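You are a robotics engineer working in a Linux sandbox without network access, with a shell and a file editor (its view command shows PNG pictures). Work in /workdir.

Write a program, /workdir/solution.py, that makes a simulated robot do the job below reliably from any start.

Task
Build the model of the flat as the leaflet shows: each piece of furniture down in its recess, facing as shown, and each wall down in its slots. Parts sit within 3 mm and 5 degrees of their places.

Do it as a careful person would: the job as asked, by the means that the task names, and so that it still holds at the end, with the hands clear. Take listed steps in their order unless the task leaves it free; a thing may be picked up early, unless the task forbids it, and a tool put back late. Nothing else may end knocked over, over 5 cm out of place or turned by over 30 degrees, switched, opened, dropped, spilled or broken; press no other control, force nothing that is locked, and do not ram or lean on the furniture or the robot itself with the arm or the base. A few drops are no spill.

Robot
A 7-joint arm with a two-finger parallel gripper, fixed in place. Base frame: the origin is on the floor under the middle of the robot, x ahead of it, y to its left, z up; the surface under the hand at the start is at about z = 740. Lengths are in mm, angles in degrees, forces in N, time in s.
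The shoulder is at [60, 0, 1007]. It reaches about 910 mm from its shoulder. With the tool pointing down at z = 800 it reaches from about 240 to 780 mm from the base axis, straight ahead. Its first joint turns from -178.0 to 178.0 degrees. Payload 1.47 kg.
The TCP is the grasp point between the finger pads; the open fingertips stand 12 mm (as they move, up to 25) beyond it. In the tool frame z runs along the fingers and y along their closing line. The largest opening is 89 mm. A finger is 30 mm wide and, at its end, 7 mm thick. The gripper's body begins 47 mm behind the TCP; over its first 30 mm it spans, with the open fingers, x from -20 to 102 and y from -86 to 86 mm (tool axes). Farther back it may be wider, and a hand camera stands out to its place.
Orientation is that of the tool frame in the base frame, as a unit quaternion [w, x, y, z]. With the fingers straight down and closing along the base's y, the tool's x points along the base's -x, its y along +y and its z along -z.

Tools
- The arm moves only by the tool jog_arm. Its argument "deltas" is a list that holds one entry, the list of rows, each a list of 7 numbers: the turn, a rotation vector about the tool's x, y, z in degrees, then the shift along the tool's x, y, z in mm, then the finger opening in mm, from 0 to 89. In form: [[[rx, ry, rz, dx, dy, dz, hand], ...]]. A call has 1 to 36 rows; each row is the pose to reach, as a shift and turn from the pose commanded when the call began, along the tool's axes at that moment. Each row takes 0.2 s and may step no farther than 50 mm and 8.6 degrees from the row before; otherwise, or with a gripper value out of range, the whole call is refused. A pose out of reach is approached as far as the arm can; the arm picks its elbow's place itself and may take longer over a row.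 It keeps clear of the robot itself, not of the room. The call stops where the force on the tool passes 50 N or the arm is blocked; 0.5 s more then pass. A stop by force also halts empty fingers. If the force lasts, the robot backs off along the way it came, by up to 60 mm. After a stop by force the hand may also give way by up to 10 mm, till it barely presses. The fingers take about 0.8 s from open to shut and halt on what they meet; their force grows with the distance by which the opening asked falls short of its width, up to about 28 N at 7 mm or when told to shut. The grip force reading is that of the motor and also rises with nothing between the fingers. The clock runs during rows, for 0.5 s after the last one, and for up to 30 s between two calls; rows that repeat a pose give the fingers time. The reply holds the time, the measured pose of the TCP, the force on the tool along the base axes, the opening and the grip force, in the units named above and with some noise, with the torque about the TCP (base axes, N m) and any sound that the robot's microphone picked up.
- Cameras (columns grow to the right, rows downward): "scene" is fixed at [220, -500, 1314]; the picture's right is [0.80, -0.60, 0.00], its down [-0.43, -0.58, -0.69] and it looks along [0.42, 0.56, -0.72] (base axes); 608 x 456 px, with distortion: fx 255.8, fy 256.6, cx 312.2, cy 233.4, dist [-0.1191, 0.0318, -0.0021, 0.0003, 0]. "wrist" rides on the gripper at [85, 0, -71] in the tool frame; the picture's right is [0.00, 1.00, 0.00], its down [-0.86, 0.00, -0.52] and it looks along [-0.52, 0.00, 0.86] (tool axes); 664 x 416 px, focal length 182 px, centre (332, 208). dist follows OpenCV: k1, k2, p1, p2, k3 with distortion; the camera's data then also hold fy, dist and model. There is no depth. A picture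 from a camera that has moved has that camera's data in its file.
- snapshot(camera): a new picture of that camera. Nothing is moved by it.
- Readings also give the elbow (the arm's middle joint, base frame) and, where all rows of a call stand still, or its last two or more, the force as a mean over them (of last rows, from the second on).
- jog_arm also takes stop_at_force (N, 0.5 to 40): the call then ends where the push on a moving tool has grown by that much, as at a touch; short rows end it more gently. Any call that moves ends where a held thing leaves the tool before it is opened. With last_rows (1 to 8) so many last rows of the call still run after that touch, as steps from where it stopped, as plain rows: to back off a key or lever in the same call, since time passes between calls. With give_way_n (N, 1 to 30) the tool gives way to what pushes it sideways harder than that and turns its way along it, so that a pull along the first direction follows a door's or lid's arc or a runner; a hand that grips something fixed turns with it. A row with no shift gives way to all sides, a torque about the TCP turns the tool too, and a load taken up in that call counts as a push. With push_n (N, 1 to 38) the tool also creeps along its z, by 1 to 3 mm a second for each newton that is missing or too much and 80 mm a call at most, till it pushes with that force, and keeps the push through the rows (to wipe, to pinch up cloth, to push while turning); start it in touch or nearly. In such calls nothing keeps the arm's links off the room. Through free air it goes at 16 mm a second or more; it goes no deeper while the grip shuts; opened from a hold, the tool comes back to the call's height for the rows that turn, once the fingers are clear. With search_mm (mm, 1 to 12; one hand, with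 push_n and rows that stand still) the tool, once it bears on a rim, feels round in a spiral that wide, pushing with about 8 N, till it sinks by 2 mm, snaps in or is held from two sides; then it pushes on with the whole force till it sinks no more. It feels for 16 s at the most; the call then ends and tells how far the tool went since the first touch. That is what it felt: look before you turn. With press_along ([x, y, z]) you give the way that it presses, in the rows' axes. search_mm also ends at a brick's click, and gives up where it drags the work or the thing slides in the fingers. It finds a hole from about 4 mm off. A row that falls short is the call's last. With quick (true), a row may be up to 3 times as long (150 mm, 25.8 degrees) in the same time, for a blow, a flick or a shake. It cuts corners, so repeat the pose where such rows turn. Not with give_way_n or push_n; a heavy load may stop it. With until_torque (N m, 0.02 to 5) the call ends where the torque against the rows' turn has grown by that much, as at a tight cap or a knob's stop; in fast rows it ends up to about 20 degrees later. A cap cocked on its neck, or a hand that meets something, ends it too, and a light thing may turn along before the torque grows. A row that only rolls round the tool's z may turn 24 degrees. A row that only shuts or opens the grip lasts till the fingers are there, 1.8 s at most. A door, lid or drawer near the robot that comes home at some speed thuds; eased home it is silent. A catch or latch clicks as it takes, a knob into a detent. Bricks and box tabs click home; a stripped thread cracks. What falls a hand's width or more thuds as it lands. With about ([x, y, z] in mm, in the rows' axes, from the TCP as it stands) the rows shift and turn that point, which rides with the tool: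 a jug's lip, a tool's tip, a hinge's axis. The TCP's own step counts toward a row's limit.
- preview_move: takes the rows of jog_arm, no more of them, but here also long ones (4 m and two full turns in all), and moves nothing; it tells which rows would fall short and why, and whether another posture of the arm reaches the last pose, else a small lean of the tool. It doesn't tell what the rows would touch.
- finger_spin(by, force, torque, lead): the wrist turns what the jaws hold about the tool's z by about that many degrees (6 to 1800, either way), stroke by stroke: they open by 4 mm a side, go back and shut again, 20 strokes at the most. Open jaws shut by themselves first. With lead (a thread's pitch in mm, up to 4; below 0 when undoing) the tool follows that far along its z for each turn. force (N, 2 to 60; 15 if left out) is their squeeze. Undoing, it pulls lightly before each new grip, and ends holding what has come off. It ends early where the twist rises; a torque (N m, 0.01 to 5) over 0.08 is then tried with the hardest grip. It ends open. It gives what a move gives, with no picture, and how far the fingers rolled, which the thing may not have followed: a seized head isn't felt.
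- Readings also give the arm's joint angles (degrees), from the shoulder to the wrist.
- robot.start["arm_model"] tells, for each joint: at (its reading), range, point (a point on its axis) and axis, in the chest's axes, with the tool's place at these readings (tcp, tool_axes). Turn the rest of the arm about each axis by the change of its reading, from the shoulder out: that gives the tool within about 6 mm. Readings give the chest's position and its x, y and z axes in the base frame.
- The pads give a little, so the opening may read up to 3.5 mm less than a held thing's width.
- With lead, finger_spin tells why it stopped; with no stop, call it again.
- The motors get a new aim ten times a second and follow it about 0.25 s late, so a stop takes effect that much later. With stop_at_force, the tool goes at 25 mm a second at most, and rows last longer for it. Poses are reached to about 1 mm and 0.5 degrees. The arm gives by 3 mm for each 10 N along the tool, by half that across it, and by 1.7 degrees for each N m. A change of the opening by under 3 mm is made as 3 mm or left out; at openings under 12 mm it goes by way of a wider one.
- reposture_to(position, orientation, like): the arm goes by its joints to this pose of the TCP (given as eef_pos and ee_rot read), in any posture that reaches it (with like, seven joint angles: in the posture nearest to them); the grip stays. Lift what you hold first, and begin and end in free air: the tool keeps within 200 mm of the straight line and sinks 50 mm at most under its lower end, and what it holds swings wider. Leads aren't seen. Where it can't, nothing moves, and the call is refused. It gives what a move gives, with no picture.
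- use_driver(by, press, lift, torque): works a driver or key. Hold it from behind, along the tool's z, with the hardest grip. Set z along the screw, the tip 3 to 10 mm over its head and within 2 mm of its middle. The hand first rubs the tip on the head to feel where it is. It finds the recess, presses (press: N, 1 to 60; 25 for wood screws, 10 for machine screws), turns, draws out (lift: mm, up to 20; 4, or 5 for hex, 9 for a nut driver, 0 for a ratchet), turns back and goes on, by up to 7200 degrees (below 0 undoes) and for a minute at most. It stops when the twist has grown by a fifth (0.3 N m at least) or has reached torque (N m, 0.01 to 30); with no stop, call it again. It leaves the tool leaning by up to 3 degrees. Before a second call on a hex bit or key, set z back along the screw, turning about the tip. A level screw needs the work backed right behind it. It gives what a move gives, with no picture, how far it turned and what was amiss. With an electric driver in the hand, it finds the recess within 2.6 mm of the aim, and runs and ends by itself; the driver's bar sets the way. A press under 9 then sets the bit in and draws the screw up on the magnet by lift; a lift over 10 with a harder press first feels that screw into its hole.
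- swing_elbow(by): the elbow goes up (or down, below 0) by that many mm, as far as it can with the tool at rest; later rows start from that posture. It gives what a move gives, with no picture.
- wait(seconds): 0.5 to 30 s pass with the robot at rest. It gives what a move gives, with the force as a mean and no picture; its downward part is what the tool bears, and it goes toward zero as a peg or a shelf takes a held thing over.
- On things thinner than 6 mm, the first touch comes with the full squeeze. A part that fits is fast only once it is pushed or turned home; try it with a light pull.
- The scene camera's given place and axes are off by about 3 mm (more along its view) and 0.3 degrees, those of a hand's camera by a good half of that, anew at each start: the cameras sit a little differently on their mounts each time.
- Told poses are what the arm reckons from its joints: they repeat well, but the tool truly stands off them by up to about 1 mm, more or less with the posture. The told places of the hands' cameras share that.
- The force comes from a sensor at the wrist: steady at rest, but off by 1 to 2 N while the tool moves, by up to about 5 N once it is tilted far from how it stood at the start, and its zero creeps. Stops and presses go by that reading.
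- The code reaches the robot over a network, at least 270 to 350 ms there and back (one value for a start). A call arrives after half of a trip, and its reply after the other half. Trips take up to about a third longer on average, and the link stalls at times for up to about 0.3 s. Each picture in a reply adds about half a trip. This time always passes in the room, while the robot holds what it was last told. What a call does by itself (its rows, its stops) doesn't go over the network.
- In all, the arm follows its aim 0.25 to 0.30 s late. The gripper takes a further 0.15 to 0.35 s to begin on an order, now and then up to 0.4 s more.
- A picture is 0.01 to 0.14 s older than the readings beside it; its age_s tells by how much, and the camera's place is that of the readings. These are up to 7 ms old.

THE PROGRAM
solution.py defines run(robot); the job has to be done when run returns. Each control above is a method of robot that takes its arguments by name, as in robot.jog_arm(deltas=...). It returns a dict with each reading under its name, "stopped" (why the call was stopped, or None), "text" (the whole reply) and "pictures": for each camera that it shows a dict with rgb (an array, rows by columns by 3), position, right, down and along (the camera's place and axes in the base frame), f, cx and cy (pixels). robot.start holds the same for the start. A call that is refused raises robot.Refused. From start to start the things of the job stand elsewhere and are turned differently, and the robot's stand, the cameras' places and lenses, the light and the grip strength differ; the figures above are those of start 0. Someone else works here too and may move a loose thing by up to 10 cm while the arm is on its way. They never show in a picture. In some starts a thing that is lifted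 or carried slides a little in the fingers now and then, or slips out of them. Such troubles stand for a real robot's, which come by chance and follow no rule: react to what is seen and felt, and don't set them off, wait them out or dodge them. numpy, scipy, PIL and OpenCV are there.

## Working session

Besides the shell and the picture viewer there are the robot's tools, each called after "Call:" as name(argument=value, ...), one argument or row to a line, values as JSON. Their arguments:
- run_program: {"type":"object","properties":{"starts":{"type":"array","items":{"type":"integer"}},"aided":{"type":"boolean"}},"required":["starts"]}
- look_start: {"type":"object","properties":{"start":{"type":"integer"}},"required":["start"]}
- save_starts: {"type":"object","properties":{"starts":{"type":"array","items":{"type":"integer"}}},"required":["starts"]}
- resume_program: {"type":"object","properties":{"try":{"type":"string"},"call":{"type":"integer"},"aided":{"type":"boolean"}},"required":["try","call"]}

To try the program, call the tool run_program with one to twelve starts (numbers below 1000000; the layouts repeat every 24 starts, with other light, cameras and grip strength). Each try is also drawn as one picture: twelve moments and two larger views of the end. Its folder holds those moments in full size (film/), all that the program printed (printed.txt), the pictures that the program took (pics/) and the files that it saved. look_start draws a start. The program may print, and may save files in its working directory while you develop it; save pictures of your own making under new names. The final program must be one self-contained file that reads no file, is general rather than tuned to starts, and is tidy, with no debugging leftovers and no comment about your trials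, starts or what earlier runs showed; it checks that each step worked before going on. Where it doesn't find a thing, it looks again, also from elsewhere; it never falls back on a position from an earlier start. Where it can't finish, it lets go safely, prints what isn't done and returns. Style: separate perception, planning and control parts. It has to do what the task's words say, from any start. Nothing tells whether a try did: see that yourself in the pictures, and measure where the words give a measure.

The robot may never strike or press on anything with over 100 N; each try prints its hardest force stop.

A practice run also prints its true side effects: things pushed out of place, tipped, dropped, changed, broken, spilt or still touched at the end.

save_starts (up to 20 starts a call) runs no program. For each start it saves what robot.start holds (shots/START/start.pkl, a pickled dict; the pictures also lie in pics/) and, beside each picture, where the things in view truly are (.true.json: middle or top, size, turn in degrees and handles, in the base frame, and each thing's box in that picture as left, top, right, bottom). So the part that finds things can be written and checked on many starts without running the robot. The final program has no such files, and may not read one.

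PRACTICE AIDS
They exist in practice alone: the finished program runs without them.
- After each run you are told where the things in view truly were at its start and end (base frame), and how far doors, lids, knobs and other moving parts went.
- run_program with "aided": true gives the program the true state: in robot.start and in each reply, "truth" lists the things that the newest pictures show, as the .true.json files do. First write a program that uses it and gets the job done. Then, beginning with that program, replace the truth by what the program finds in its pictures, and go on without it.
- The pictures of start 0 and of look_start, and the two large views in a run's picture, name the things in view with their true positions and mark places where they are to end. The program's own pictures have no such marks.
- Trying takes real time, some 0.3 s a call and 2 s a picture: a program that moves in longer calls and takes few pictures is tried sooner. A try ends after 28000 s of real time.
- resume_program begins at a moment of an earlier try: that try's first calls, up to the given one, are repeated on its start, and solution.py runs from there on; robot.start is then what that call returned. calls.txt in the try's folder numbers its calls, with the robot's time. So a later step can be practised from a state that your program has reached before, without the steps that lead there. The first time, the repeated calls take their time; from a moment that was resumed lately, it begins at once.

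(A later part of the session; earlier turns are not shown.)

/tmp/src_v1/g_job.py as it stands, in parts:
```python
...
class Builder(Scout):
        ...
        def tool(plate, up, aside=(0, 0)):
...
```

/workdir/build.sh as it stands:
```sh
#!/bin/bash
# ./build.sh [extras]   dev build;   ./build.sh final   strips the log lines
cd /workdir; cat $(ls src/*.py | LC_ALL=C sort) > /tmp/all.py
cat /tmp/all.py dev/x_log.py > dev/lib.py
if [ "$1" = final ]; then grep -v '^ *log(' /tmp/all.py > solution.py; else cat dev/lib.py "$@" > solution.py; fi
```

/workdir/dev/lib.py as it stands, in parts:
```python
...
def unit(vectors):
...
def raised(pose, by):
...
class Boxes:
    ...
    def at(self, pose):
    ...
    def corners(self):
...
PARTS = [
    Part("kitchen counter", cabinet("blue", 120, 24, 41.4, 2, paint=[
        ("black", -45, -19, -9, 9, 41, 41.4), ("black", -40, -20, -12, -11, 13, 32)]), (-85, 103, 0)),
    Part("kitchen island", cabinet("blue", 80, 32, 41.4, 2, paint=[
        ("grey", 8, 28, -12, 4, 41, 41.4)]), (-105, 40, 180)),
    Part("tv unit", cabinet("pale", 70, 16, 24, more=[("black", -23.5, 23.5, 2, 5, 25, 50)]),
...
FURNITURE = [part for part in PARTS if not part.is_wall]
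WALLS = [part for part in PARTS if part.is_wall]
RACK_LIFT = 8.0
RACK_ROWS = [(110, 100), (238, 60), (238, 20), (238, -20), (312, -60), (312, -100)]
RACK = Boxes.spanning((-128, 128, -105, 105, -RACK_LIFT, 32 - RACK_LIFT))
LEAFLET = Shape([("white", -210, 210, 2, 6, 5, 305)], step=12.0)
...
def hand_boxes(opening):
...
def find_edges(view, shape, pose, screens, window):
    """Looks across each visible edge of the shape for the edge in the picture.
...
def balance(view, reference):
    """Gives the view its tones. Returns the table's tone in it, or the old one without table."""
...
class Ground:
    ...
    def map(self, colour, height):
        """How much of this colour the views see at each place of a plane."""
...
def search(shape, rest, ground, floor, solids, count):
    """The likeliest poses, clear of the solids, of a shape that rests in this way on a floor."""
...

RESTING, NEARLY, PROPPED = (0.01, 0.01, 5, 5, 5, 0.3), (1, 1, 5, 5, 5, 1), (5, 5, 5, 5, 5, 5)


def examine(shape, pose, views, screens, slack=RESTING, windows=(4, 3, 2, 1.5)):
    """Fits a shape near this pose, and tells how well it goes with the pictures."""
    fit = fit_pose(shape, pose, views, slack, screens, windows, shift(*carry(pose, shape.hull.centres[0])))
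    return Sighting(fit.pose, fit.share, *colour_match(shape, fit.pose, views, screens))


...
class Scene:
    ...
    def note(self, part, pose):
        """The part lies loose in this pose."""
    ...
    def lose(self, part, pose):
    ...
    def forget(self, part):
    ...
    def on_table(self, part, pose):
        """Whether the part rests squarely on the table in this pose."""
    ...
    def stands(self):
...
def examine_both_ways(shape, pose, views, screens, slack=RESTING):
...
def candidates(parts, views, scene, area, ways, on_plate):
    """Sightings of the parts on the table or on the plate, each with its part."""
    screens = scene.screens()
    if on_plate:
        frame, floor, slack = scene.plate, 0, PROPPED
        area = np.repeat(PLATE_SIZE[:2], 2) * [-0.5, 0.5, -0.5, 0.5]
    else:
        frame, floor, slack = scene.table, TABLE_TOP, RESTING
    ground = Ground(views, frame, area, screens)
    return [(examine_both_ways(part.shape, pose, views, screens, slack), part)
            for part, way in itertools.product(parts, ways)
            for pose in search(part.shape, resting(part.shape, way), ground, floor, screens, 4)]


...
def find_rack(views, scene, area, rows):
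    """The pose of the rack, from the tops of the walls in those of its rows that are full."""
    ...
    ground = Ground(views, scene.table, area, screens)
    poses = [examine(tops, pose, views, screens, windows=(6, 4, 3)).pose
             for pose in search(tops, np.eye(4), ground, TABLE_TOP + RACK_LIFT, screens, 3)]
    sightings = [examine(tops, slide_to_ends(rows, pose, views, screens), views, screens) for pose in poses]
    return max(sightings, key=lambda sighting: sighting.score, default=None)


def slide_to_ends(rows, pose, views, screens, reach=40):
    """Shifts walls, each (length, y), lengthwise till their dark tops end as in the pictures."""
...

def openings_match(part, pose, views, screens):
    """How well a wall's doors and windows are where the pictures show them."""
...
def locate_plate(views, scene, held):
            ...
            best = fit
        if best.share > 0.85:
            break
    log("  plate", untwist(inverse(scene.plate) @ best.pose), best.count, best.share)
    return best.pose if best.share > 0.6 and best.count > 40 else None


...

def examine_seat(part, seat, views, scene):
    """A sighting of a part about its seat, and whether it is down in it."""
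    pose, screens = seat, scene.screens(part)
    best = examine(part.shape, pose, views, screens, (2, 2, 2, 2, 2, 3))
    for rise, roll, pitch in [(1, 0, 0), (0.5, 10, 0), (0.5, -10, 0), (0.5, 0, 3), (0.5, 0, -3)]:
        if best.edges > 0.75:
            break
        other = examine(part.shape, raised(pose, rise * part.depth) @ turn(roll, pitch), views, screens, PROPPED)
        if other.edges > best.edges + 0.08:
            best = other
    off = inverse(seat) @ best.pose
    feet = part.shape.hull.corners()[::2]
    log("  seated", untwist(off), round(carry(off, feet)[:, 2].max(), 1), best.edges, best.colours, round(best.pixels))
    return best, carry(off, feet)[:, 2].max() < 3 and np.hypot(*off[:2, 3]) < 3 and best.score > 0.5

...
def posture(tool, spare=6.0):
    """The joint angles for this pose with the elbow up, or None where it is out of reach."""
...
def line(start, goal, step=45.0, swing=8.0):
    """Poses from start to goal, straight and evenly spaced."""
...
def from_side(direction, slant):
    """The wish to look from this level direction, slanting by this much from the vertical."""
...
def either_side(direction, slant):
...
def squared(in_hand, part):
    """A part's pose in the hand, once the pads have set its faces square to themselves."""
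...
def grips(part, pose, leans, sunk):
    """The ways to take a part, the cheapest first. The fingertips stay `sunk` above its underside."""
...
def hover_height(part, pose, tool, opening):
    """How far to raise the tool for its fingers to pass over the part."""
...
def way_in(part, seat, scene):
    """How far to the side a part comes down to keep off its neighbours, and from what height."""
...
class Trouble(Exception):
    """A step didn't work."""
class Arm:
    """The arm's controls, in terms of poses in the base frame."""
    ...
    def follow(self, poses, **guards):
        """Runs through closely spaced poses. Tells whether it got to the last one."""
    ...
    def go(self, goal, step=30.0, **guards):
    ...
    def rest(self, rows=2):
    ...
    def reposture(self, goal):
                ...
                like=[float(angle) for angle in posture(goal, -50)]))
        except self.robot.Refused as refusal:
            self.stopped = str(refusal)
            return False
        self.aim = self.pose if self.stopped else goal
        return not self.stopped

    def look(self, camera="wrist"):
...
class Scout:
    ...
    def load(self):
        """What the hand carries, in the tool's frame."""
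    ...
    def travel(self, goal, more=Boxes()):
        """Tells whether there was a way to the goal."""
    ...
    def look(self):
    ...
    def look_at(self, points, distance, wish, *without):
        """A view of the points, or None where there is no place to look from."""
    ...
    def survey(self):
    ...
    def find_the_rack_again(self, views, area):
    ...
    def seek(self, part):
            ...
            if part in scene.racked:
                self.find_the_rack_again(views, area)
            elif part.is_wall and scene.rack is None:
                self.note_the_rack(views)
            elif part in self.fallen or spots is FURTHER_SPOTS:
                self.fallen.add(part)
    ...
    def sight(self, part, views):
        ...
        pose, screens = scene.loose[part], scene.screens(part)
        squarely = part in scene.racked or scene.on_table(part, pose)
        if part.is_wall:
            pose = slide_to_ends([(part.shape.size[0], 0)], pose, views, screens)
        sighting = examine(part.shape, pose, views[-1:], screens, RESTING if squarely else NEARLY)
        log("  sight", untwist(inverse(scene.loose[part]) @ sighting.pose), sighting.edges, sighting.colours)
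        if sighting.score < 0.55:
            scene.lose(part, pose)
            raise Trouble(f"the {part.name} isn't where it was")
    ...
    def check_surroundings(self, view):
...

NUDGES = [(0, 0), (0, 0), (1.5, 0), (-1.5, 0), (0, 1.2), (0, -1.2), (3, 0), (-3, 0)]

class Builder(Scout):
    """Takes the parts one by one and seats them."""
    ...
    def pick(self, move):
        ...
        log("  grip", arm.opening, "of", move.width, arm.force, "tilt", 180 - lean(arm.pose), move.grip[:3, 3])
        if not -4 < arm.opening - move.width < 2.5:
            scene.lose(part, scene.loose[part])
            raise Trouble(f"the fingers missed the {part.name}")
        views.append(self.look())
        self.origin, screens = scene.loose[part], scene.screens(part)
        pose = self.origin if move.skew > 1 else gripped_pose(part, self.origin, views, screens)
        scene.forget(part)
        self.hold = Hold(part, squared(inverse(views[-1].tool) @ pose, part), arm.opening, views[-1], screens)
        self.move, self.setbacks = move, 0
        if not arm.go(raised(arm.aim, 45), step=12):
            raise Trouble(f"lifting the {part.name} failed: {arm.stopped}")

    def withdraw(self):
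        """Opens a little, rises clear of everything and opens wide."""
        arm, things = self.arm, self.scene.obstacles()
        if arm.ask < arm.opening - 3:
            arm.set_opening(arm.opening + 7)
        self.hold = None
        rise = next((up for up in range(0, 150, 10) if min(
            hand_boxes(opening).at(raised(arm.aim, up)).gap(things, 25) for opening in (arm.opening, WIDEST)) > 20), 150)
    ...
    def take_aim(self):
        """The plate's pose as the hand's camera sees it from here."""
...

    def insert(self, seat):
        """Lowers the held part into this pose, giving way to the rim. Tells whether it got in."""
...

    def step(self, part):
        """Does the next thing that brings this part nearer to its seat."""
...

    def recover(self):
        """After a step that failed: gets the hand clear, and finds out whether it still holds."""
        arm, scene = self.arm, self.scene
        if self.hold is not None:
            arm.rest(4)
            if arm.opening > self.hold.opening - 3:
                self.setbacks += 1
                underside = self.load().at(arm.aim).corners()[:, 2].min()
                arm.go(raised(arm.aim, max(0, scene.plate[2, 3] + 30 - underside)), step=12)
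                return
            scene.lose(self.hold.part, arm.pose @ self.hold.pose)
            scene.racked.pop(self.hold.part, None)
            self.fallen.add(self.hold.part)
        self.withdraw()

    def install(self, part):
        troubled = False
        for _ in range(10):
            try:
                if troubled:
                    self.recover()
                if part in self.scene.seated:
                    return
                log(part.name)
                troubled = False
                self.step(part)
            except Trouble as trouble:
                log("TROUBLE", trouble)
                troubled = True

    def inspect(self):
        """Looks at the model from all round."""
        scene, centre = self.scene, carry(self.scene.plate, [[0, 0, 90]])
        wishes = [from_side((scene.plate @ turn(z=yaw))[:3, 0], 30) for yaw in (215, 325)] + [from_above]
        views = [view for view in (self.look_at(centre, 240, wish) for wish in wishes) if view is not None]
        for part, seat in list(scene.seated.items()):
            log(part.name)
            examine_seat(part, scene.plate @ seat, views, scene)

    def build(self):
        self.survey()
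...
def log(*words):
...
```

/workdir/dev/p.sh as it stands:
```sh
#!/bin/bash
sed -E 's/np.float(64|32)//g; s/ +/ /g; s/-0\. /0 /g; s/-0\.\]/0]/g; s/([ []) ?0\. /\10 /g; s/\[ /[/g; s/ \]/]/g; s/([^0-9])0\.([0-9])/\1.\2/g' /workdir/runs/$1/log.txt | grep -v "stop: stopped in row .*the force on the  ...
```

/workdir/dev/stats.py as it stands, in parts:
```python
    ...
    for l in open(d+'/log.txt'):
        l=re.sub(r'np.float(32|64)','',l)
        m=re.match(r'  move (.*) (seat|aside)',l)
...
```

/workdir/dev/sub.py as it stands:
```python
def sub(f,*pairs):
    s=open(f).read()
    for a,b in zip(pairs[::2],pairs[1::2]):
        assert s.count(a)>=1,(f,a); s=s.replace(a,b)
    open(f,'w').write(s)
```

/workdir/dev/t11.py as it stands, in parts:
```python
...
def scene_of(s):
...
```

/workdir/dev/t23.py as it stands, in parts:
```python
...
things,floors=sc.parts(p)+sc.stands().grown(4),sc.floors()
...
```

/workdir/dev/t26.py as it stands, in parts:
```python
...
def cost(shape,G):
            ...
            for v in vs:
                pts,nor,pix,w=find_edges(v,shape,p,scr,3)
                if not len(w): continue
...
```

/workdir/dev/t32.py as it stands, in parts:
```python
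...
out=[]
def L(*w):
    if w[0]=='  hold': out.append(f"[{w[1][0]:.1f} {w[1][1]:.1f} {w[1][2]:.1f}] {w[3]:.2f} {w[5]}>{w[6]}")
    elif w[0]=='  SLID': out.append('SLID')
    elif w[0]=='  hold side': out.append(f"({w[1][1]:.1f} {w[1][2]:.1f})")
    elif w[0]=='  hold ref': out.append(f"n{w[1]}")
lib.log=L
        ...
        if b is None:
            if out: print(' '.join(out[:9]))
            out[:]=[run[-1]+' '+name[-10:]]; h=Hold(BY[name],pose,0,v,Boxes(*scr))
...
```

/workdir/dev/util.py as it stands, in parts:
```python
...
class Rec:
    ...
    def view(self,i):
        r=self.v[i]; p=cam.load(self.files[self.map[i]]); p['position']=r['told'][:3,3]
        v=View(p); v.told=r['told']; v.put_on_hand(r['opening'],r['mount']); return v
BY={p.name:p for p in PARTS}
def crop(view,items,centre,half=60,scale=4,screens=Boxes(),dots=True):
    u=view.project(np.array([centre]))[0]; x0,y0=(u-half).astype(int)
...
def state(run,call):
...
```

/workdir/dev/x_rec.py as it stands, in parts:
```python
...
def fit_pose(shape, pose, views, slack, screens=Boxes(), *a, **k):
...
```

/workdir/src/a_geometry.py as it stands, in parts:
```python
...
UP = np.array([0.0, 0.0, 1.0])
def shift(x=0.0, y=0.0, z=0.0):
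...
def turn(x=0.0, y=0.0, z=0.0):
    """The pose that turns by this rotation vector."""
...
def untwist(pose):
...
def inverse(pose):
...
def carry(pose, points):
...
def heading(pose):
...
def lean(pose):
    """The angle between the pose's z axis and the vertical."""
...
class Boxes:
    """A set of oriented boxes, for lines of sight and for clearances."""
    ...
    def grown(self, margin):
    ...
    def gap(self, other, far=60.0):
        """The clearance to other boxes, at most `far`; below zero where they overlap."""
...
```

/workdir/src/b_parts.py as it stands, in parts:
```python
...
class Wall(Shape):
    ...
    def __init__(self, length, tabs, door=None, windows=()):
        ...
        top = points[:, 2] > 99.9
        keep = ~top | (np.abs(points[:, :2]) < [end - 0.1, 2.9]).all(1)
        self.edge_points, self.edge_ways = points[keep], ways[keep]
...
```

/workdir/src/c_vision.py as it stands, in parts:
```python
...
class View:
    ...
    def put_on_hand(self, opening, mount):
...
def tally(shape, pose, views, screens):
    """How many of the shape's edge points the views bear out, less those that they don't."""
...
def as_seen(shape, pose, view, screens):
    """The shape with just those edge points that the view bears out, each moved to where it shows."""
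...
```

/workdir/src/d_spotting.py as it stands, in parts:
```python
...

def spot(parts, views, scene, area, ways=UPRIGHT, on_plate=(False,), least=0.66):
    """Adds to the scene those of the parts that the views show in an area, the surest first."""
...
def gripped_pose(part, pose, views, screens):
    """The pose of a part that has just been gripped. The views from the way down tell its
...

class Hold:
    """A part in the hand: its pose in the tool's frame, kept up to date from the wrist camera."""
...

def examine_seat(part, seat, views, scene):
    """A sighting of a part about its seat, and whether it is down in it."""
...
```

```bash
cd /workdir; cat > /tmp/e.py <<'E'
s=open('src/d_spotting.py').read()
a=s.index('class Hold:'); b=s.index('def examine_seat')
s=s[:a]+'''# The ways in which a part may slide between the pads, the plainest first: how far it may turn
# and shift in the tool's frame, and from which steps (x, z, turn) to start looking.
SLIDES = [
    ((0.05, 0.05, 0.1, 0.05, 0.2, 6), [(0, z, 0) for z in (0, 3, 6, 10, 15)]),
    ((0.05, 0.05, 0.1, 4, 0.2, 0.05), [(0, 0, 0)]),
    ((0.05, 4, 0.1, 4, 0.2, 6), list(itertools.product((0, -4, 4), (0, 6), (0, -7, 7, -15, 15)))),
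]


class Hold:
    """A part in the hand: its pose in the tool's frame, kept up to date from the wrist camera."""

    def __init__(self, part, pose, opening, view, screens):
        self.part, self.pose, self.opening = part, pose, opening
        self.outline = as_seen(part.shape, view.tool @ pose, view, screens)
        log("  hold ref", len(self.outline.edge_points))

    def update(self, view, screens):
        """Follows a slide between the pads. Tells whether the part is still to be seen there."""
        outline, count = self.outline, len(self.outline.edge_points)
        if count < 15:
            return True
        best = (tally(outline, view.tool @ self.pose, [view], screens), view.tool @ self.pose)
        for slack, steps in SLIDES:
            starts = [view.tool @ shift(x, 0, z) @ turn(y=angle) @ self.pose for x, z, angle in steps]
            poses = [fit_pose(outline, start, [view], slack, screens, frame=view.tool).pose for start in starts]
            other = max(((tally(outline, pose, [view], screens), pose) for pose in poses), key=lambda pair: pair[0])
            if other[0] > best[0] + 7 + 0.05 * count:
                log("  SLID", untwist(inverse(view.tool) @ other[1] @ inverse(self.pose))[[1, 3, 5]], best[0], other[0])
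                best = other
        log("  hold", best[0], "of", count)
        if best[0] < 0.25 * count:
            return False
        fit = fit_pose(outline, best[1], [view], (0.03, 0.01, 0.3, 0.01, 0.5, 0.01), screens, (2, 1.5), view.tool)
        self.pose = inverse(view.tool) @ fit.pose
        return True


'''+s[b:]
open('src/d_spotting.py','w').write(s)
E
python3 /tmp/e.py; ./build.sh dev/x_rec.py; cd dev; python3 - <<'E'
s=open('t32.py').read()
a=s.index("    if w[0]=='  hold':"); b=s.index("    elif w[0]=='  hold ref'")
s=s[:a]+"""    if w[0]=='  hold': out.append(f"{w[1]/w[3]:.2f}")
    elif w[0]=='  SLID': out.append(f'SLID{np.round(w[1],1)} {w[2]}>{w[3]}')
"""+s[b:]
s=s.replace("if out: print(' '.join(out[:9]))","if out and any(o[0] in 'SL' or (o[0]=='0' and float(o)<.6) for o in out[1:]): print(' '.join(out[:9]))")
open('t32.py','w').write(s)
E
time python3 t32.py 020_start1 020_start2 020_start3 020_start4; cat > t33.py <<'E'
from util import *
import re
for run in ['020_start1','020_start2','020_start3','020_start4']:
    R=Rec(run); txt=open(f'/workdir/runs/{run}/log.txt').read()
    for name,i,pose,b,scr in R.d['holds']:
        if b is None and BY[name].is_wall:
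            m=re.search(rf'  view {i}\n.*\n.*\n  TRUTH-est in tool axes \[(.*?)\]',txt)
            if not m: continue
            e=np.array(m.group(1).split(),float); V=[R.view(k) for k in (i-2,i-1,i)]; sh=BY[name].shape
            P=V[2].tool@pose; tc=carry(P,sh.hull.centres[0])+V[2].tool[:3,:3]@e
            P0=shift(*(tc-50*UP)[:2],748.3)@turn(z=heading(P)); res=[]
            for dx in (-1.5,1.5):
                Q=P0@shift(x=dx)
                for v in V[:2]: s=examine(sh,Q,[v],Boxes(*scr),(.01,.01,5,5,5,.01)); Q=s.pose
                Q=gripped_pose(BY[name],Q,V,Boxes(*scr)); res.append((tc-carry(Q,sh.hull.centres[0]))@V[2].tool[:3,:3])
            print(run[-1],name[:6],e,*res,round(s.edges,2),round(s.colours,2))
E
python3 t33.py
```

```text
1 en counter n81 SLID[-1.   0.6 -0.9] 67>81 1.00 1.00
1 tv unit n94 SLID[0.  0.  5.1] 74>86 0.91 0.87
1 sofa n130 SLID[ 0.7 -0.3 -0.5] 82>96 0.74 0.75
1 inner wall n49 0.84 0.88 0.92 0.84 0.84 0.84 0.84
3 lcony wall n43 SLID[ 0.  -0.6 -0. ] 33>43 1.00 1.00
4 desk n59 0.54 0.47
4 back wall n40 1.00 1.00
real	0m50.785s
user	0m50.816s
sys	0m0.115s
Traceback (most recent call last):
  File "/workdir/dev/t33.py", line 14, in <module>
    for v in V[:2]: s=examine(sh,Q,[v],Boxes(*scr),(.01,.01,5,5,5,.01)); Q=s.pose
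                      ~~~~~~~^^^^^^^^^^^^^^^^^^^^^^^^^^^^^^^^^^^^^^^^^^
  File "/workdir/dev/lib.py", line 850, in examine
    return Sighting(fit.pose, fit.share, *colour_match(shape, fit.pose, views, screens))
                                          ~~~~~~~~~~~~^^^^^^^^^^^^^^^^^^^^^^^^^^^^^^^^^
  File "/workdir/dev/lib.py", line 736, in colour_match
    tones, area = read_pixels(view.tones, view.project(points[seen])), area[seen]
                  ~~~~~~~~~~~^^^^^^^^^^^^^^^^^^^^^^^^^^^^^^^^^^^^^^^^
  File "/workdir/dev/lib.py", line 521, in read_pixels
    return read_pixels(image, pixels[:, None])[:, 0]
           ~~~~~~~~~~~^^^^^^^^^^^^^^^^^^^^^^^^
  File "/workdir/dev/lib.py", line 522, in read_pixels
    return cv2.remap(image, pixels[..., 0], pixels[..., 1], cv2.INTER_LINEAR,
           ~~~~~~~~~^^^^^^^^^^^^^^^^^^^^^^^^^^^^^^^^^^^^^^^^^^^^^^^^^^^^^^^^^
cv2.error: OpenCV(4.12.0) /io/opencv/modules/imgproc/src/imgwarp.cpp:694: error: (-215:Assertion failed) !ssize.empty() in function 'remapBilinear'
```

```bash
cd /workdir; sed -i 's/if best\[0\] < 0.25 \* count:/if best[0] < 0.1 * count:/' src/d_spotting.py; cd dev; python3 - <<'E'
from sub import sub
sub('util.py',"v.put_on_hand(r['opening'],r['mount']); return v","v.put_on_hand(r['opening'],r['mount'])\n        if not hasattr(self,'tone'): self.tone=state(self.run,self.d['states'][0][0])[1]['tone']\n        balance(v,self.tone); return v")
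E
python3 t33.py
```

```text
1 long i [ 0.51 -1.24  0.36] [ 0.13 -0.3   0.3 ] [ 0.13 -0.3   0.3 ] 0.78 0.96
1 short  [0.11 0.67 0.37] [-0.32  0.13  0.3 ] [-0.32  0.13  0.3 ] 0.96 0.93
1 side w [ 0.54 -0.3   0.36] [ 0.14 -0.39  0.3 ] [-1.05 -0.45  0.3 ] 0.88 0.94
1 entran [ 0.8  -0.21  0.36] [ 0.35 -0.42  0.3 ] [ 0.35 -0.42  0.3 ] 0.81 0.96
2 side w [ 0.57 -0.06  1.81] [-0.05 -0.49  0.3 ] [-0.05 -0.49  0.3 ] 0.94 0.77
2 entran [-0.06 -0.11  1.71] [-0.16 -0.18  0.3 ] [-0.16 -0.18  0.3 ] 1.0 0.73
2 back w [0.47 0.51 1.83] [-0.18  0.2   0.3 ] [-0.18  0.2   0.3 ] 1.0 0.7
3 long i [ 0.54 -1.14  1.46] [ 0.   -0.78  0.3 ] [ 0.   -0.78  0.3 ] 0.99 0.96
3 short  [-1.93 -0.78  1.53] [ 0.12 -0.29  0.3 ] [ 0.12 -0.29  0.3 ] 0.75 0.95
3 side w [ 0.69 -1.07  1.51] [ 0.15 -0.8   0.3 ] [ 0.15 -0.8   0.3 ] 0.98 0.95
3 entran [0.69 0.3  1.51] [ 0.18 -0.39  0.3 ] [-2.04 -0.37  0.3 ] 0.99 0.91
3 back w [0.97 1.18 1.48] [0.39 0.59 0.3 ] [-1.12  0.58  0.3 ] 0.95 0.89
3 back w [0.82 0.67 1.44] [0.24 0.86 0.3 ] [-2.71  0.87  0.3 ] 0.98 0.88
3 back w [0.89 1.44 1.4 ] [0.32 0.72 0.3 ] [0.32 0.72 0.3 ] 1.0 0.93
3 back w [0.3  0.34 1.35] [-0.27  0.5   0.3 ] [-0.27  0.5   0.3 ] 1.0 0.94
4 long i [ 0.34 -0.43  0.35] [-0.08 -0.55  0.3 ] [-0.08 -0.55  0.3 ] 1.0 0.78
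4 side w [0.26 0.35 0.34] [-0.14  0.68  0.29] [1.41 0.67 0.29] 0.95 0.95
4 entran [0.24 0.56 0.31] [-0.16  0.81  0.3 ] [-0.16  0.81  0.3 ] 1.0 0.96
4 back w [0.14 0.95 0.28] [1.12 1.21 0.11] [-0.24  1.14  0.35] 0.75 0.96
```

```bash
cd /workdir; cat > /tmp/e.py <<'E'
import sys; sys.path.insert(0,'/workdir/dev')
from sub import sub
sub('src/b_parts.py','keep = ~top | (np.abs(points[:, :2]) < [end - 0.1, 2.9]).all(1)','keep = np.where(top, (np.abs(points[:, :2]) < [end - 0.1, 2.9]).all(1), ways[:, 1] == 0)')
sub('dev/t33.py','(.01,.01,5,5,5,.01))','(.01,.01,5,5,5,.01),(10,6,4,2,1.5))','(-1.5,1.5)','(-3,-1.5,1.5,3)','print(run[-1],name[:6],e,*res,','print(run[-1],name[:6],np.array(res)[:,0],np.array(res)[:,1],')
E
python3 /tmp/e.py; ./build.sh dev/x_rec.py; cd dev; python3 t33.py
```

```text
1 long i [0.13 0.13 0.13 0.13] [-0.3 -0.3 -0.3 -0.3] 0.78 0.96
1 short  [-0.32 -0.32 -0.32 -0.32] [0.14 0.13 0.14 0.14] 0.96 0.93
1 side w [0.13 0.13 0.14 0.13] [-0.39 -0.39 -0.39 -0.39] 0.94 0.97
1 entran [0.35 0.35 0.35 0.35] [-0.42 -0.42 -0.42 -0.42] 0.81 0.96
2 side w [-0.05 -0.05 -0.05 -0.05] [-0.49 -0.49 -0.49 -0.49] 0.94 0.77
2 entran [-0.16 -0.16 -0.16 -0.16] [-0.18 -0.18 -0.18 -0.18] 1.0 0.73
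2 back w [-0.18 -0.18 -0.18 -0.18] [0.2 0.2 0.2 0.2] 1.0 0.7
3 long i [0. 0. 0. 0.] [-0.78 -0.78 -0.78 -0.78] 0.99 0.96
3 short  [0.12 0.12 0.12 0.12] [-0.29 -0.29 -0.29 -0.29] 0.75 0.95
3 side w [0.15 0.15 0.15 0.15] [-0.8 -0.8 -0.8 -0.8] 0.98 0.95
3 entran [0.18 0.18 0.19 0.19] [-0.39 -0.39 -0.39 -0.39] 1.0 0.91
3 back w [0.39 0.39 0.39 0.39] [0.59 0.59 0.59 0.59] 1.0 0.92
3 back w [0.24 0.24 0.24 0.24] [0.86 0.86 0.86 0.86] 1.0 0.92
3 back w [0.32 0.32 0.32 0.32] [0.72 0.72 0.72 0.72] 1.0 0.93
3 back w [-0.27 -0.27 -0.27 -0.27] [0.5 0.5 0.5 0.5] 1.0 0.94
4 long i [-0.08 -0.08 -0.08 -0.08] [-0.55 -0.55 -0.55 -0.55] 1.0 0.78
4 side w [-0.14 -0.14 -0.14 -0.14] [0.68 0.68 0.68 0.68] 1.0 0.95
4 entran [-0.16 -0.16 -0.16 -0.16] [0.81 0.81 0.81 0.8 ] 1.0 0.96
4 back w [-0.24 -0.24 -0.24 -0.24] [1.14 1.14 1.14 1.14] 0.74 0.96
```

```bash
cd /workdir; for r in 019_start0 020_start1 020_start2 020_start3 020_start4; do dev/p.sh $r | tail -36 | awk '/^ seated/ && prev !~ /view/ {gsub(/[\[\]]/,""); printf "%s:%.1f,%.1f|%s|%s/%s|%s ", substr(prev,length(prev)-7,5), $5,$6,$8,$9,$10,$11} {prev=$0}'; echo; echo; done; cat runs/020_start[1-4]/log.txt | grep -A1 "^  view" | grep "^  seated" | sed -E 's/np.float(32|64)//g; s/[][]//g' | awk '{printf "%.1f %.1f %s %s/%s\n", sqrt($5*$5+$6*$6), $8, $8, $9,$10}' | sort -k2 -n | awk '{printf "%s|%s|%s ", $1,$2,$4}'
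```

```text
 coun:-0.7,0.0|.9|.88/.81|3587 n isl:0.3,-0.3|.9|.95/.94|3136 tv un:-1.0,-1.2|.9|.81/.82|1269 ee ta:-0.1,-0.7|-.1|1.0/.88|591 sofa:0.5,-1.1|1.2|.59/.75|2468 desk:0.1,-0.0|.4|.78/.76|886 ashst:-0.4,0.3|.3|.83/.26|744 batht:0.4,-0.5|-.1|.83/.41|1680 bed:-0.1,0.4|.4|.71/.34|3527 wardr:-0.1,-0.8|.0|.66/.85|2245 larde:-0.4,-0.1|-.5|.93/.97|3191 ner w:-0.3,0.1|.6|.87/.9|4524 ner w:-0.7,-0.5|-.6|.79/.9|1123 ide w:-0.3,0.6|-.4|.91/.8|3659 nce w:-0.3,-0.1|.2|.8/.89|3864 ony w:0.1,-1.3|.3|.74/.79|4817 ack w:0.4,5.2|-1.0|.94/.81|5980 

 coun:-0.4,0.3|1.2|.85/.75|3574 n isl:-0.7,-0.6|.9|.93/.86|3110 tv un:0.3,-0.3|-.5|.83/.79|1292 ee ta:0.1,0.3|-.3|1.0/.79|576 sofa:-0.2,-0.3|.6|.4/.59|2678 desk:0.4,0.3|.0|.79/.75|838 batht:-0.1,0.5|-.2|.74/.24|1716 bed:-0.1,0.1|1.1|.63/.27|3376 larde:-0.5,0.1|.4|.78/.91|3137 ner w:-0.0,0.1|1.1|.73/.85|3791 ner w:0.1,-0.3|6.0|.73/.86|1189 ide w:0.2,2.0|.4|.83/.68|4532 nce w:0.4,-0.3|.3|.8/.88|3578 ony w:-0.2,-1.7|.0|.68/.73|4997 

 coun:-0.9,0.7|.4|.89/.7|3606 n isl:0.8,-0.5|.6|.94/.88|3171 tv un:0.5,0.6|-.2|.83/.82|1298 ee ta:-0.4,0.1|-.5|1.0/.81|595 sofa:-0.8,-1.7|.2|.75/.78|3596 desk:-0.9,0.7|-.3|.79/.73|1050 ashst:0.4,0.2|.1|.82/.38|1070 batht:-0.4,-0.9|-.5|.8/.27|1711 bed:-0.2,0.9|-.5|.64/.26|3528 wardr:0.7,-0.0|.4|.61/.91|2397 larde:-0.5,-0.0|-.4|.85/.9|4037 ide w:0.4,2.0|-.8|.89/.77|3840 nce w:0.5,0.8|.6|.81/.93|3844 ony w:-1.6,-0.8|-.4|.72/.8|5208 ack w:0.0,0.3|-.7|.94/.83|6461 

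 coun:-0.9,-0.3|1.1|.84/.8|3312 n isl:0.1,0.2|1.1|.75/.73|2800 tv un:-0.2,-0.5|.3|.82/.73|1314 ee ta:-0.8,-0.3|.1|.98/.86|576 sofa:0.2,-1.0|.3|.58/.7|2415 desk:-0.5,0.1|.1|.76/.65|864 ashst:0.6,0.6|-.0|.79/.28|722 batht:-1.0,0.6|-.8|.75/.27|1739 bed:-0.8,-0.6|-.2|.65/.29|3289 wardr:0.6,0.0|.1|.57/.72|2160 larde:0.0,-0.8|-.1|.88/.95|3188 ner w:-0.1,0.8|.7|.81/.87|4381 ner w:-1.4,-0.7|.6|.71/.86|1093 ide w:0.5,-2.7|-.3|.86/.73|3089 nce w:-0.5,0.1|.6|.78/.86|2716 ony w:-0.6,-1.4|-1.0|.75/.72|4800 

:-0.1,-0.8|.1|.88/.84|3040  coun:-0.2,0.1|.8|.88/.63|3732 n isl:-0.7,-0.8|.5|.95/.85|3242 tv un:-0.2,-0.4|-.8|.85/.74|1268 ee ta:0.1,0.2|-.1|1.0/.81|602 sofa:-0.6,-0.3|.2|.54/.63|2796 desk:0.7,0.5|-.1|.79/.71|887 ashst:-0.0,0.3|.2|.79/.29|741 batht:0.2,-0.1|.2|.82/.26|1648 bed:0.0,0.1|1.8|.67/.29|3543 wardr:0.2,-0.3|.6|.72/.87|2401 larde:-0.3,0.2|-.0|.84/.86|3258 ner w:0.3,-0.4|1.1|.83/.88|3996 ide w:-0.4,-1.3|-.1|.85/.79|4312 nce w:-0.7,-0.9|.1|.83/.9|3715 ony w:-0.2,-1.0|.4|.74/.75|5138 ack w:0.1,1.6|-.5|.88/.79|6260 

0.5|-0.7|1.0/0.58 1.0|-0.7|0.8/0.96 0.2|-0.6|1.0/0.83 0.7|-0.6|0.8/0.96 0.4|-0.5|0.97/0.81 1.3|-0.5|0.96/0.9 1.2|-0.4|0.82/0.96 0.2|-0.3|0.89/0.98 0.3|-0.3|1.0/0.81 0.7|-0.3|0.84/0.93 0.6|-0.2|0.79/0.82 0.7|-0.2|0.97/0.84 0.8|-0.2|0.88/0.95 1.9|-0.2|0.94/0.89 0.4|-0.1|0.94/0.87 1.0|-0.1|0.87/0.99 0.5|-0.0|0.82/0.68 0.6|0.0|0.88/0.95 0.7|0.0|0.92/0.89 1.5|0.0|0.92/0.62 0.8|0.1|0.88/0.84 1.2|0.1|0.82/0.97 1.7|0.1|0.95/0.88 0.2|0.3|0.89/0.99 0.3|0.3|0.86/0.89 0.3|0.4|0.98/0.88 0.7|0.4|0.78/0.78 0.2|0.5|0.83/0.83 0.3|0.5|0.88/0.89 0.4|0.5|0.92/0.97 1.1|0.5|0.94/0.85 0.1|0.6|0.92/0.81 0.9|0.6|0.83/0.7 0.1|0.7|0.93/0.98 0.3|0.7|0.86/0.91 0.8|0.7|0.88/0.86 1.0|0.7|0.96/0.92 1.2|0.7|0.83/0.66 0.1|0.8|0.98/0.85 0.2|0.8|0.82/0.73 0.4|0.9|0.91/0.85 0.4|0.9|0.98/0.88 0.5|0.9|0.92/0.96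 0.3|1.0|0.92/0.81 0.3|1.0|0.98/0.89 0.4|1.0|0.81/0.97 0.6|1.0|0.86/0.8 0.1|1.1|0.93/0.96 0.4|1.1|0.91/0.95 0.8|1.1|0.84/0.71 0.3|1.2|0.93/0.95 0.6|1.3|0.81/0.85 0.5|1.4|0.82/0.88 0.6|1.6|0.91/0.83 1.0|1.8|0.87/0.8 1.2|1.8|0.89/0.91 1.4|2.2|0.86/0.87 1.1|2.3|0.72/0.69 0.8|2.6|0.81/0.8 0.8|2.8|0.76/0.75 1.7|2.9|0.81/0.77 
```

```bash
cd /workdir; cat > /tmp/e.py <<'E'
import sys; sys.path.insert(0,'/workdir/dev')
from sub import sub
sub('src/d_finding.py','''RESTING, NEARLY, PROPPED = (0.01, 0.01, 5, 5, 5, 0.3), (1, 1, 5, 5, 5, 1), (5, 5, 5, 5, 5, 5)
''','''# How freely a thing may turn about and shift along its level axes and the vertical.
STANDING, RESTING = (0.01, 0.01, 5, 5, 5, 0.01), (0.01, 0.01, 5, 5, 5, 0.3)
NEARLY, PROPPED = (1, 1, 5, 5, 5, 1), (5, 5, 5, 5, 5, 5)
''','''    fit = fit_pose(shape, pose, views, slack, screens, windows, shift(*carry(pose, shape.hull.centres[0])))
''','''    frame = shift(*carry(pose, shape.hull.centres[0])) @ turn(z=heading(pose))
    fit = fit_pose(shape, pose, views, slack, screens, windows, frame)
''')
sub('src/d_spotting.py',
'''    return [(examine_both_ways(part.shape, pose, views, screens, slack), part)
            for part, way in itertools.product(parts, ways)
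''','''    return [(examine_both_ways(part.shape, pose, views, screens, slack), part)
            for part, way in itertools.product(parts, ways) if not (part.handles and way[2, 2] < -0.5)
''',
'''    poses = [examine(tops, pose, views, screens, windows=(6, 4, 3)).pose
''','''    poses = [examine(tops, pose, views, screens, STANDING, (6, 4, 3)).pose
''','''slide_to_ends(rows, pose, views, screens), views, screens) for pose in poses]''','''slide_to_ends(rows, pose, views, screens), views, screens, STANDING) for pose in poses]''',
'''    return best.pose if best.share > 0.6 and best.count > 40 else None
''','''    if best.count < 40:
        return scene.plate if best.share > 0.5 or best.count < 15 else None
    return best.pose if best.share > 0.6 else None
''','''        if best.share > 0.85:
            break
    log("  plate"''','''        if best.share > 0.85 or fit.count < 40:
            break
    log("  plate"''',
'''def openings_match(''','''def slide_along(shape, pose, views, screens, reach=30):
    """Shifts a single wall lengthwise to where the views bear it out best."""
    return max((pose @ shift(x=offset) for offset in sorted(range(-reach, reach + 1), key=abs)),
               key=lambda trial: tally(shape, trial, views, screens))


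def openings_match(''')
s=open('src/d_spotting.py').read()
a=s.index('def examine_seat')
s=s[:a]+'''def examine_seat(part, seat, views, scene):
    """A sighting of a part about its seat, and whether it is down in it."""
    shape, screens = part.shape, scene.screens(part)
    down = examine(shape, seat, views, screens, (1 if part.is_wall else 0.01, 0.01, 2, 2, 2, 0.01))
    tilts = [(0, 0), (0, 2), (0, -2)] if part.is_wall else [(0, 0), (10, 0), (-10, 0), (0, 4), (0, -4)]
    up = max((examine(shape, raised(seat, part.depth / (2 if any(tilt) else 1)) @ turn(*tilt), views, screens, PROPPED)
              for tilt in tilts), key=lambda sighting: sighting.edges)
    rise = carry(inverse(seat) @ up.pose, shape.hull.corners()[::2])[:, 2].max()
    offset = np.linalg.norm(carry(down.pose - seat, shape.hull.centres[0]))
    log("  seated", round(offset, 1), down.edges, down.colours, round(down.pixels), "up", round(rise, 1), up.edges)
    if up.edges > down.edges + 0.1 and rise > 3:
        return up, False
    return down, offset < 3.5 and (down.edges > 0.55 or down.score > 0.5)
'''
open('src/d_spotting.py','w').write(s)
sub('src/f_control.py','''        except self.robot.Refused as refusal:
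            self.stopped = str(refusal)
            return False
        self.aim = self.pose if self.stopped else goal
        return not self.stopped
''','''        except self.robot.Refused:
            return self._swing(goal)
        self.aim = self.pose if self.stopped else goal
        return not self.stopped

    def _swing(self, goal):
        """Takes the way that the joints would take, in short straight steps."""
        log("  swing by rows")
        stops = [self.aim, *map(tool_at, np.linspace(self.joints, posture(goal, -50), 12)[1:-1]), goal]
        return self.follow([pose for a, b in zip(stops, stops[1:]) for pose in line(a, b, 30, 6)] + [goal])
''')
sub('src/g_job.py',
'''                self.find_the_rack_again(views, area)
''','''                self.find_the_rack_again(views, area)
                if part in scene.loose:
                    scene.note(part, slide_along(part.shape, scene.loose[part], views[-2:], scene.screens(part)))
''',
'''        squarely = part in scene.racked or scene.on_table(part, pose)
        if part.is_wall:
            pose = slide_to_ends([(part.shape.size[0], 0)], pose, views, screens)
        sighting = examine(part.shape, pose, views[-1:], screens, RESTING if squarely else NEARLY)
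''','''        slack = STANDING if part in scene.racked else RESTING if scene.on_table(part, pose) else NEARLY
        windows = (10, 6, 4, 2, 1.5) if part.is_wall else (4, 3, 2, 1.5)
        sighting = examine(part.shape, pose, views[-1:], screens, slack, windows)
''','if sighting.score < 0.55:\n            scene.lose(part, pose)','if sighting.score < 0.55 and sighting.edges < 0.7:\n            scene.lose(part, pose)',
'''        if not -4 < arm.opening - move.width < 2.5:
            scene.lose(part, scene.loose[part])
            raise Trouble(f"the fingers missed the {part.name}")
        views.append(self.look())
        self.origin, screens = scene.loose[part], scene.screens(part)
        pose = self.origin if move.skew > 1 else gripped_pose(part, self.origin, views, screens)
        scene.forget(part)
        self.hold = Hold(part, squared(inverse(views[-1].tool) @ pose, part), arm.opening, views[-1], screens)
        self.move, self.setbacks = move, 0
''','''        self.origin, screens = scene.loose[part], scene.screens(part)
        scene.lose(part, self.origin)
        if not -4 < arm.opening - move.width < 2.5 + 0.5 * move.skew:
            raise Trouble(f"the fingers missed the {part.name}")
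        if move.skew > 1:
            stood = inverse(arm.pose) @ self.origin
            arm.follow(line(arm.aim, raised(arm.aim, 15), 5) + [raised(arm.aim, 15)] * 3)
            view = self.look()
            in_hand = turned_pose(part, [stood, squared(stood, part)], view, screens)
        else:
            view = self.look()
            in_hand = squared(inverse(view.tool) @ gripped_pose(part, self.origin, views + [view], screens), part)
        scene.forget(part)
        self.hold, self.move, self.setbacks = Hold(part, in_hand, arm.opening, view, screens), move, 0
''')
sub('src/d_spotting.py','''# The ways in which a part may slide''','''def turned_pose(part, guesses, view, screens):
    """The pose in the hand of a part that was gripped askew, and may have turned in the fingers."""
    sightings = [examine(part.shape, view.tool @ guess, [view], screens, PROPPED) for guess in guesses]
    log("  turned", [(round(s.edges, 2), untwist(inverse(view.tool @ g) @ s.pose)) for s, g in zip(sightings, guesses)])
    return inverse(view.tool) @ max(sightings, key=lambda sighting: sighting.score).pose


# The ways in which a part may slide''')
s=open('src/g_job.py').read()
a=s.index('    def insert(self, seat):'); b=s.index('    def step(self, part):'); c=s.index('    def recover(self):')
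s=s[:a]+'''    def insert(self, seat, depth):
        """Lowers the held part into this pose, giving way to the rim. Tells whether it got in."""
        arm, tool = self.arm, seat @ inverse(self.hold.pose)

        def height():
            return (arm.pose - tool)[2, 3]

        arm.follow(line(arm.aim, raised(tool, depth + HOVER), 3) + [raised(tool, depth + HOVER)] * 2)
        hanging, give = arm.force, np.zeros(3)
        for _ in range(5):
            arm.go(shift(*give) @ raised(tool, -4), step=1.3, stop_at_force=5)
            touch = height()
            log("  insert", round(touch, 1), untwist(inverse(seat) @ arm.pose @ self.hold.pose), arm.force - hanging)
            if touch < 1.2:
                return True
            arm.follow([shift(*give) @ raised(tool, touch - 2)] * 4)
            push = (arm.force - hanging) * [1, 1, 0]
            log("  press", round(height(), 1), arm.force - hanging)
            if touch - height() < 0.7 and (np.linalg.norm(push) < 1 or height() < depth - 3.5):
                break
            give = np.clip(give + np.clip(push / 4, -0.7, 0.7), -1.5, 1.5)
            arm.follow([shift(*give) @ raised(tool, height() + 0.3)] * 2)
        if height() < depth - 3.5:
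            return True
        arm.go(raised(arm.aim, HOVER + max(0, depth - height())), step=3)
        return False

    def feel_way_in(self, find_seat, depth):
        """Tries the seat, and then places a little to each side of it."""
        for along, across in NUDGES:
            seat, sideways = find_seat(), unit(self.arm.aim[:3, 1] * [1, 1, 0])
            if self.insert(shift(*(along * np.cross(sideways, UP) + across * sideways)) @ seat, depth):
                return
        raise Trouble(f"the {self.hold.part.name} doesn't go in")

    def seat(self):
        arm, scene, part, seat = self.arm, self.scene, self.move.part, self.move.seat
        side, height = way_in(part, seat, scene)

        def above(plate, up):
            return plate @ shift(*side, part.depth + up) @ seat @ inverse(self.hold.pose)

        if not self.travel(above(scene.plate, height)):
            raise Trouble(f"there is no way to the {part.name}'s place")
        plate = self.take_aim()
        if not (arm.go(above(plate, height)) and arm.go(above(plate, HOVER), stop_at_force=4)):
            raise Trouble(f"the {part.name} met something on its way down")
        self.feel_way_in(lambda: self.take_aim() @ seat, part.depth)
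        scene.seated[part] = seat
        scene.racked.pop(part, None)
        self.withdraw()
        self.check_seat(part)

    def check_seat(self, part):
        scene, seat = self.scene, self.scene.plate @ self.scene.seated[part]
        if part.is_wall:
            outward = seat[:3, 1] * np.sign((seat - scene.plate)[:3, 3] @ seat[:3, 1])
            view = self.look_at(carry(seat, [[0, 0, 85]]), 220, either_side(outward, 35), part)
        else:
            view = self.look()
        if view is not None and not self.confirm(part, [view]):
            raise Trouble(f"the {part.name} isn't down in its place")

    def confirm(self, part, views):
        """Whether the views show a part still seated. If not, the scene is put right."""
        scene = self.scene
        sighting, down = examine_seat(part, scene.plate @ scene.seated[part], views, scene)
        if down or sighting.pixels < 200:
            return True
        if sighting.score > 0.5:
            scene.note(part, sighting.pose)
        else:
            scene.lose(part, sighting.pose)
            self.fallen.add(part)
        return False

    def put_down(self, goal):
        arm, scene, part = self.arm, self.scene, self.hold.part
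        if not self.travel(raised(goal @ inverse(self.hold.pose), 45)):
            raise Trouble(f"there is no way to put the {part.name} down")
        view = self.look()
        self.hold.update(view, scene.screens())
        if self.setbacks < 2:
            self.check_surroundings(view)
        tool = goal @ inverse(self.hold.pose)
        arm.go(raised(tool, 45))
        if part in scene.racked:
            self.feel_way_in(lambda: goal, RACK_DEPTH)
        elif arm.go(raised(tool, 6), stop_at_force=4):
            arm.go(raised(tool, -6), step=1.5, stop_at_force=4)
        log("  put down", untwist(inverse(goal) @ arm.pose @ self.hold.pose))
        scene.note(part, goal)
        self.withdraw()
        if part.is_wall:
            scene.lose(part, goal)

'''+s[b:c]+'''    def recover(self):
        """After a step that failed: gets the hand clear, and finds out whether it still holds."""
        arm, scene = self.arm, self.scene
        if self.hold is not None:
            arm.rest(4)
            if arm.opening > min(self.hold.opening, self.move.width) - 3:
                self.setbacks += 1
                underside = self.load().at(arm.aim).corners()[:, 2].min()
                arm.go(raised(arm.aim, max(0, scene.plate[2, 3] + 30 - underside)), step=12)
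                return
            scene.lose(self.hold.part, arm.pose @ self.hold.pose)
            scene.racked.pop(self.hold.part, None)
            self.fallen.add(self.hold.part)
        self.withdraw()

    def let_go(self):
        """Sets down what the hand still holds, where it was taken from or else where it is."""
        if self.hold is not None:
            self.setbacks = 2
            self.attempt(self.put_down, self.origin)
        if self.hold is not None:
            self.attempt(self.arm.go, raised(self.arm.aim, -250), stop_at_force=4)
            self.scene.lose(self.hold.part, self.arm.pose @ self.hold.pose)
            self.attempt(self.withdraw)

    def attempt(self, action, *arguments, **options):
        """Tells whether the action went through."""
        try:
            action(*arguments, **options)
            return True
        except Trouble as trouble:
            log("TROUBLE", trouble)
            return False

    def install(self, part):
        for _ in range(ATTEMPTS):
            if part in self.scene.seated:
                return
            log(part.name)
            if not self.attempt(self.step, part) and not self.attempt(self.recover):
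                self.attempt(self.recover)
        self.let_go()

    def inspect(self, parts):
        """Looks at the model from all round, for parts that aren't down in their places."""
        scene, centre = self.scene, carry(self.scene.plate, [[0, 0, 90]])
        wishes = [from_side((scene.plate @ turn(z=yaw))[:3, 0], 30) for yaw in (215, 325)] + [from_above]
        views = [view for view in (self.look_at(centre, 240, wish) for wish in wishes) if view is not None]
        for part in parts:
            if views and part in scene.seated:
                log(part.name)
                self.confirm(part, views)

    def build(self):
        self.survey()
        for parts in (FURNITURE, WALLS):
            for _ in range(2):
                for part in parts:
                    self.install(part)
                self.attempt(self.inspect, parts)
                if all(part in self.scene.seated for part in parts):
                    break


def run(robot):
    builder = Builder(Arm(robot))
    builder.build()
    print("not seated:", [part.name for part in PARTS if part not in builder.scene.seated])
'''
s=s.replace('NUDGES = [','ATTEMPTS = 10\nHOVER = 8.0\nNUDGES = [')
open('src/g_job.py','w').write(s)
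sub('src/b_parts.py','RACK_LIFT = 8.0\n','RACK_LIFT, RACK_DEPTH = 8.0, 24.0\n','-RACK_LIFT, 32 - RACK_LIFT','-RACK_LIFT, RACK_DEPTH')
sub('dev/t26.py','pts,nor,pix,w=find_edges(v,shape,p,scr,3)','seen,nor,pix,w=find_edges(v,shape,p,scr,3); pts=shape.edge_points[seen]')
E
python3 /tmp/e.py; ./build.sh dev/x_rec.py; cd dev; cat > t34.py <<'E'
from util import *
import lib
out=[]
lib.log=lambda *w: out.append(w)
for run in sys.argv[1:]:
    R=Rec(run); S=R.d['states']; seen=set(); rows=[]
    for f in R.fits:
        if f['by'][-2:]==['examine_seat','examine'] and f['name'] in BY and (f['name'],tuple(f['views'])) not in seen:
            seen.add((f['name'],tuple(f['views']))); p=BY[f['name']]
            class Sc:
                def screens(s,*a): return Boxes(*f['screens'])
            _,ok=examine_seat(p,f['pose'],[R.view(i) for i in f['views']],Sc()); w=out[-1]
            if not ok or w[1]>2 or w[7]>w[2]+.05 or w[2]<.6: rows.append(f"{p.name[-9:]}/{len(f['views'])} {'ok' if ok else 'NO'} {w[1]} {w[2]:.2f}/{w[3]:.2f} up {w[6]} {w[7]:.2f}")
    print(run,' | '.join(rows))
E
time python3 t34.py 020_start1 020_start2 020_start3 020_start4
```

```text
020_start1 sofa/1 ok 0.2 0.66/0.73 up 2.8 0.73 | ance wall/1 ok 0.3 0.67/0.97 up 4.9 0.73 | sofa/3 NO 0.4 0.41/0.59 up 1.8 0.41
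020_start2 ance wall/3 ok 1.1 0.73/0.91 up 1.4 0.79
020_start3 n counter/1 ok 0.5 0.90/0.95 up 2.6 0.95 | sofa/3 ok 0.6 0.56/0.70 up 0.6 0.60 | wardrobe/3 ok 0.9 0.58/0.72 up 1.0 0.58 | nner wall/3 ok 0.5 0.52/0.90 up 5.2 0.49
020_start4 sofa/1 ok 0.3 0.74/0.81 up 2.7 0.80 | sofa/3 ok 0.7 0.54/0.63 up 0.5 0.55
real	0m31.713s
user	0m30.090s
sys	0m1.784s
```

```bash
cd /workdir; sed -i 's/(down.edges > 0.55 or down.score > 0.5)/(down.edges > 0.55 or down.score > 0.43)/; s/on_plate=(False,), least=0.66/on_plate=(False,), least=0.55/' src/d_spotting.py; ./build.sh dev/x_rec.py; cd dev; cat t23.py; cat > t35.py <<'E'
from t11 import *
sc=scene_of(9); p=BY['kitchen counter']; pose=sc.loose[p]
print(untwist(pose), 'radial',np.degrees(np.arctan2(pose[1,3],pose[0,3]-60)), np.hypot(pose[0,3]-60,pose[1,3]))
for q in FURNITURE: print(q.name,carry(inverse(pose),sc.loose[q][:3,3])[:2],round(heading(inverse(pose)@sc.loose[q])))
print('leaflet',untwist(inverse(pose)@sc.leaflet))
L=list(itertools.product((0,20,35,50),(0,-8,8,-15,15,-22,22),(0,-25,25)))
things=sc.parts(p)+sc.stands().grown(4); floors=sc.floors(); n=0
for m in grips(p,pose,L,0):
    tool=pose@m.approach
    if posture(tool) is None: continue
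    rise=hover_height(p,pose,tool,m.width); n+=1
    if n<25: print(round(m.cost,1),round(m.skew),round(180-lean(tool)),round(heading(tool)),m.grip[:3,3],round(rise),posture(raised(tool,rise)) is not None,round(hand_boxes(m.width+8+.8*m.skew).at(tool).gap(floors,9),1),round(hand_boxes(m.width+8+.8*m.skew).at(tool).gap(things,30),1),round(p.shape.hull.at(tool @ inverse(m.grip)).gap(things, 25),1))
E
python3 t35.py
```

```text
from t11 import *
sc=scene_of(9); p=BY['kitchen counter']; po=sc.loose[p]
things,floors=sc.parts(p)+sc.stands().grown(4),sc.floors()
for lean_ in itertools.product((0,20,35,50,60),(0,-8,8,-15,15,-22,22)):
    G=grips(p,po,[lean_],0); ok=[m for m in G if posture(po@m.approach) is not None]
    ok2=[m for m in ok if posture(raised(po@m.approach,hover_height(p,po,po@m.approach,24))) is not None]
    if ok: print(lean_,len(G),len(ok),len(ok2),[(round(hand_boxes(50).at(po@m.approach).gap(floors,9),1),round(hand_boxes(50).at(po@m.approach).gap(things,9),1),round(m.cost,1)) for m in ok2][:4], posture(po@ok[0].approach))Traceback (most recent call last):
  File "/workdir/dev/t35.py", line 1, in <module>
    from t11 import *
  File "/workdir/dev/t11.py", line 2, in <module>
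    PL=json.load(open('dev/plates.json'))
                 ~~~~^^^^^^^^^^^^^^^^^^^
FileNotFoundError: [Errno 2] No such file or directory: 'dev/plates.json'
```

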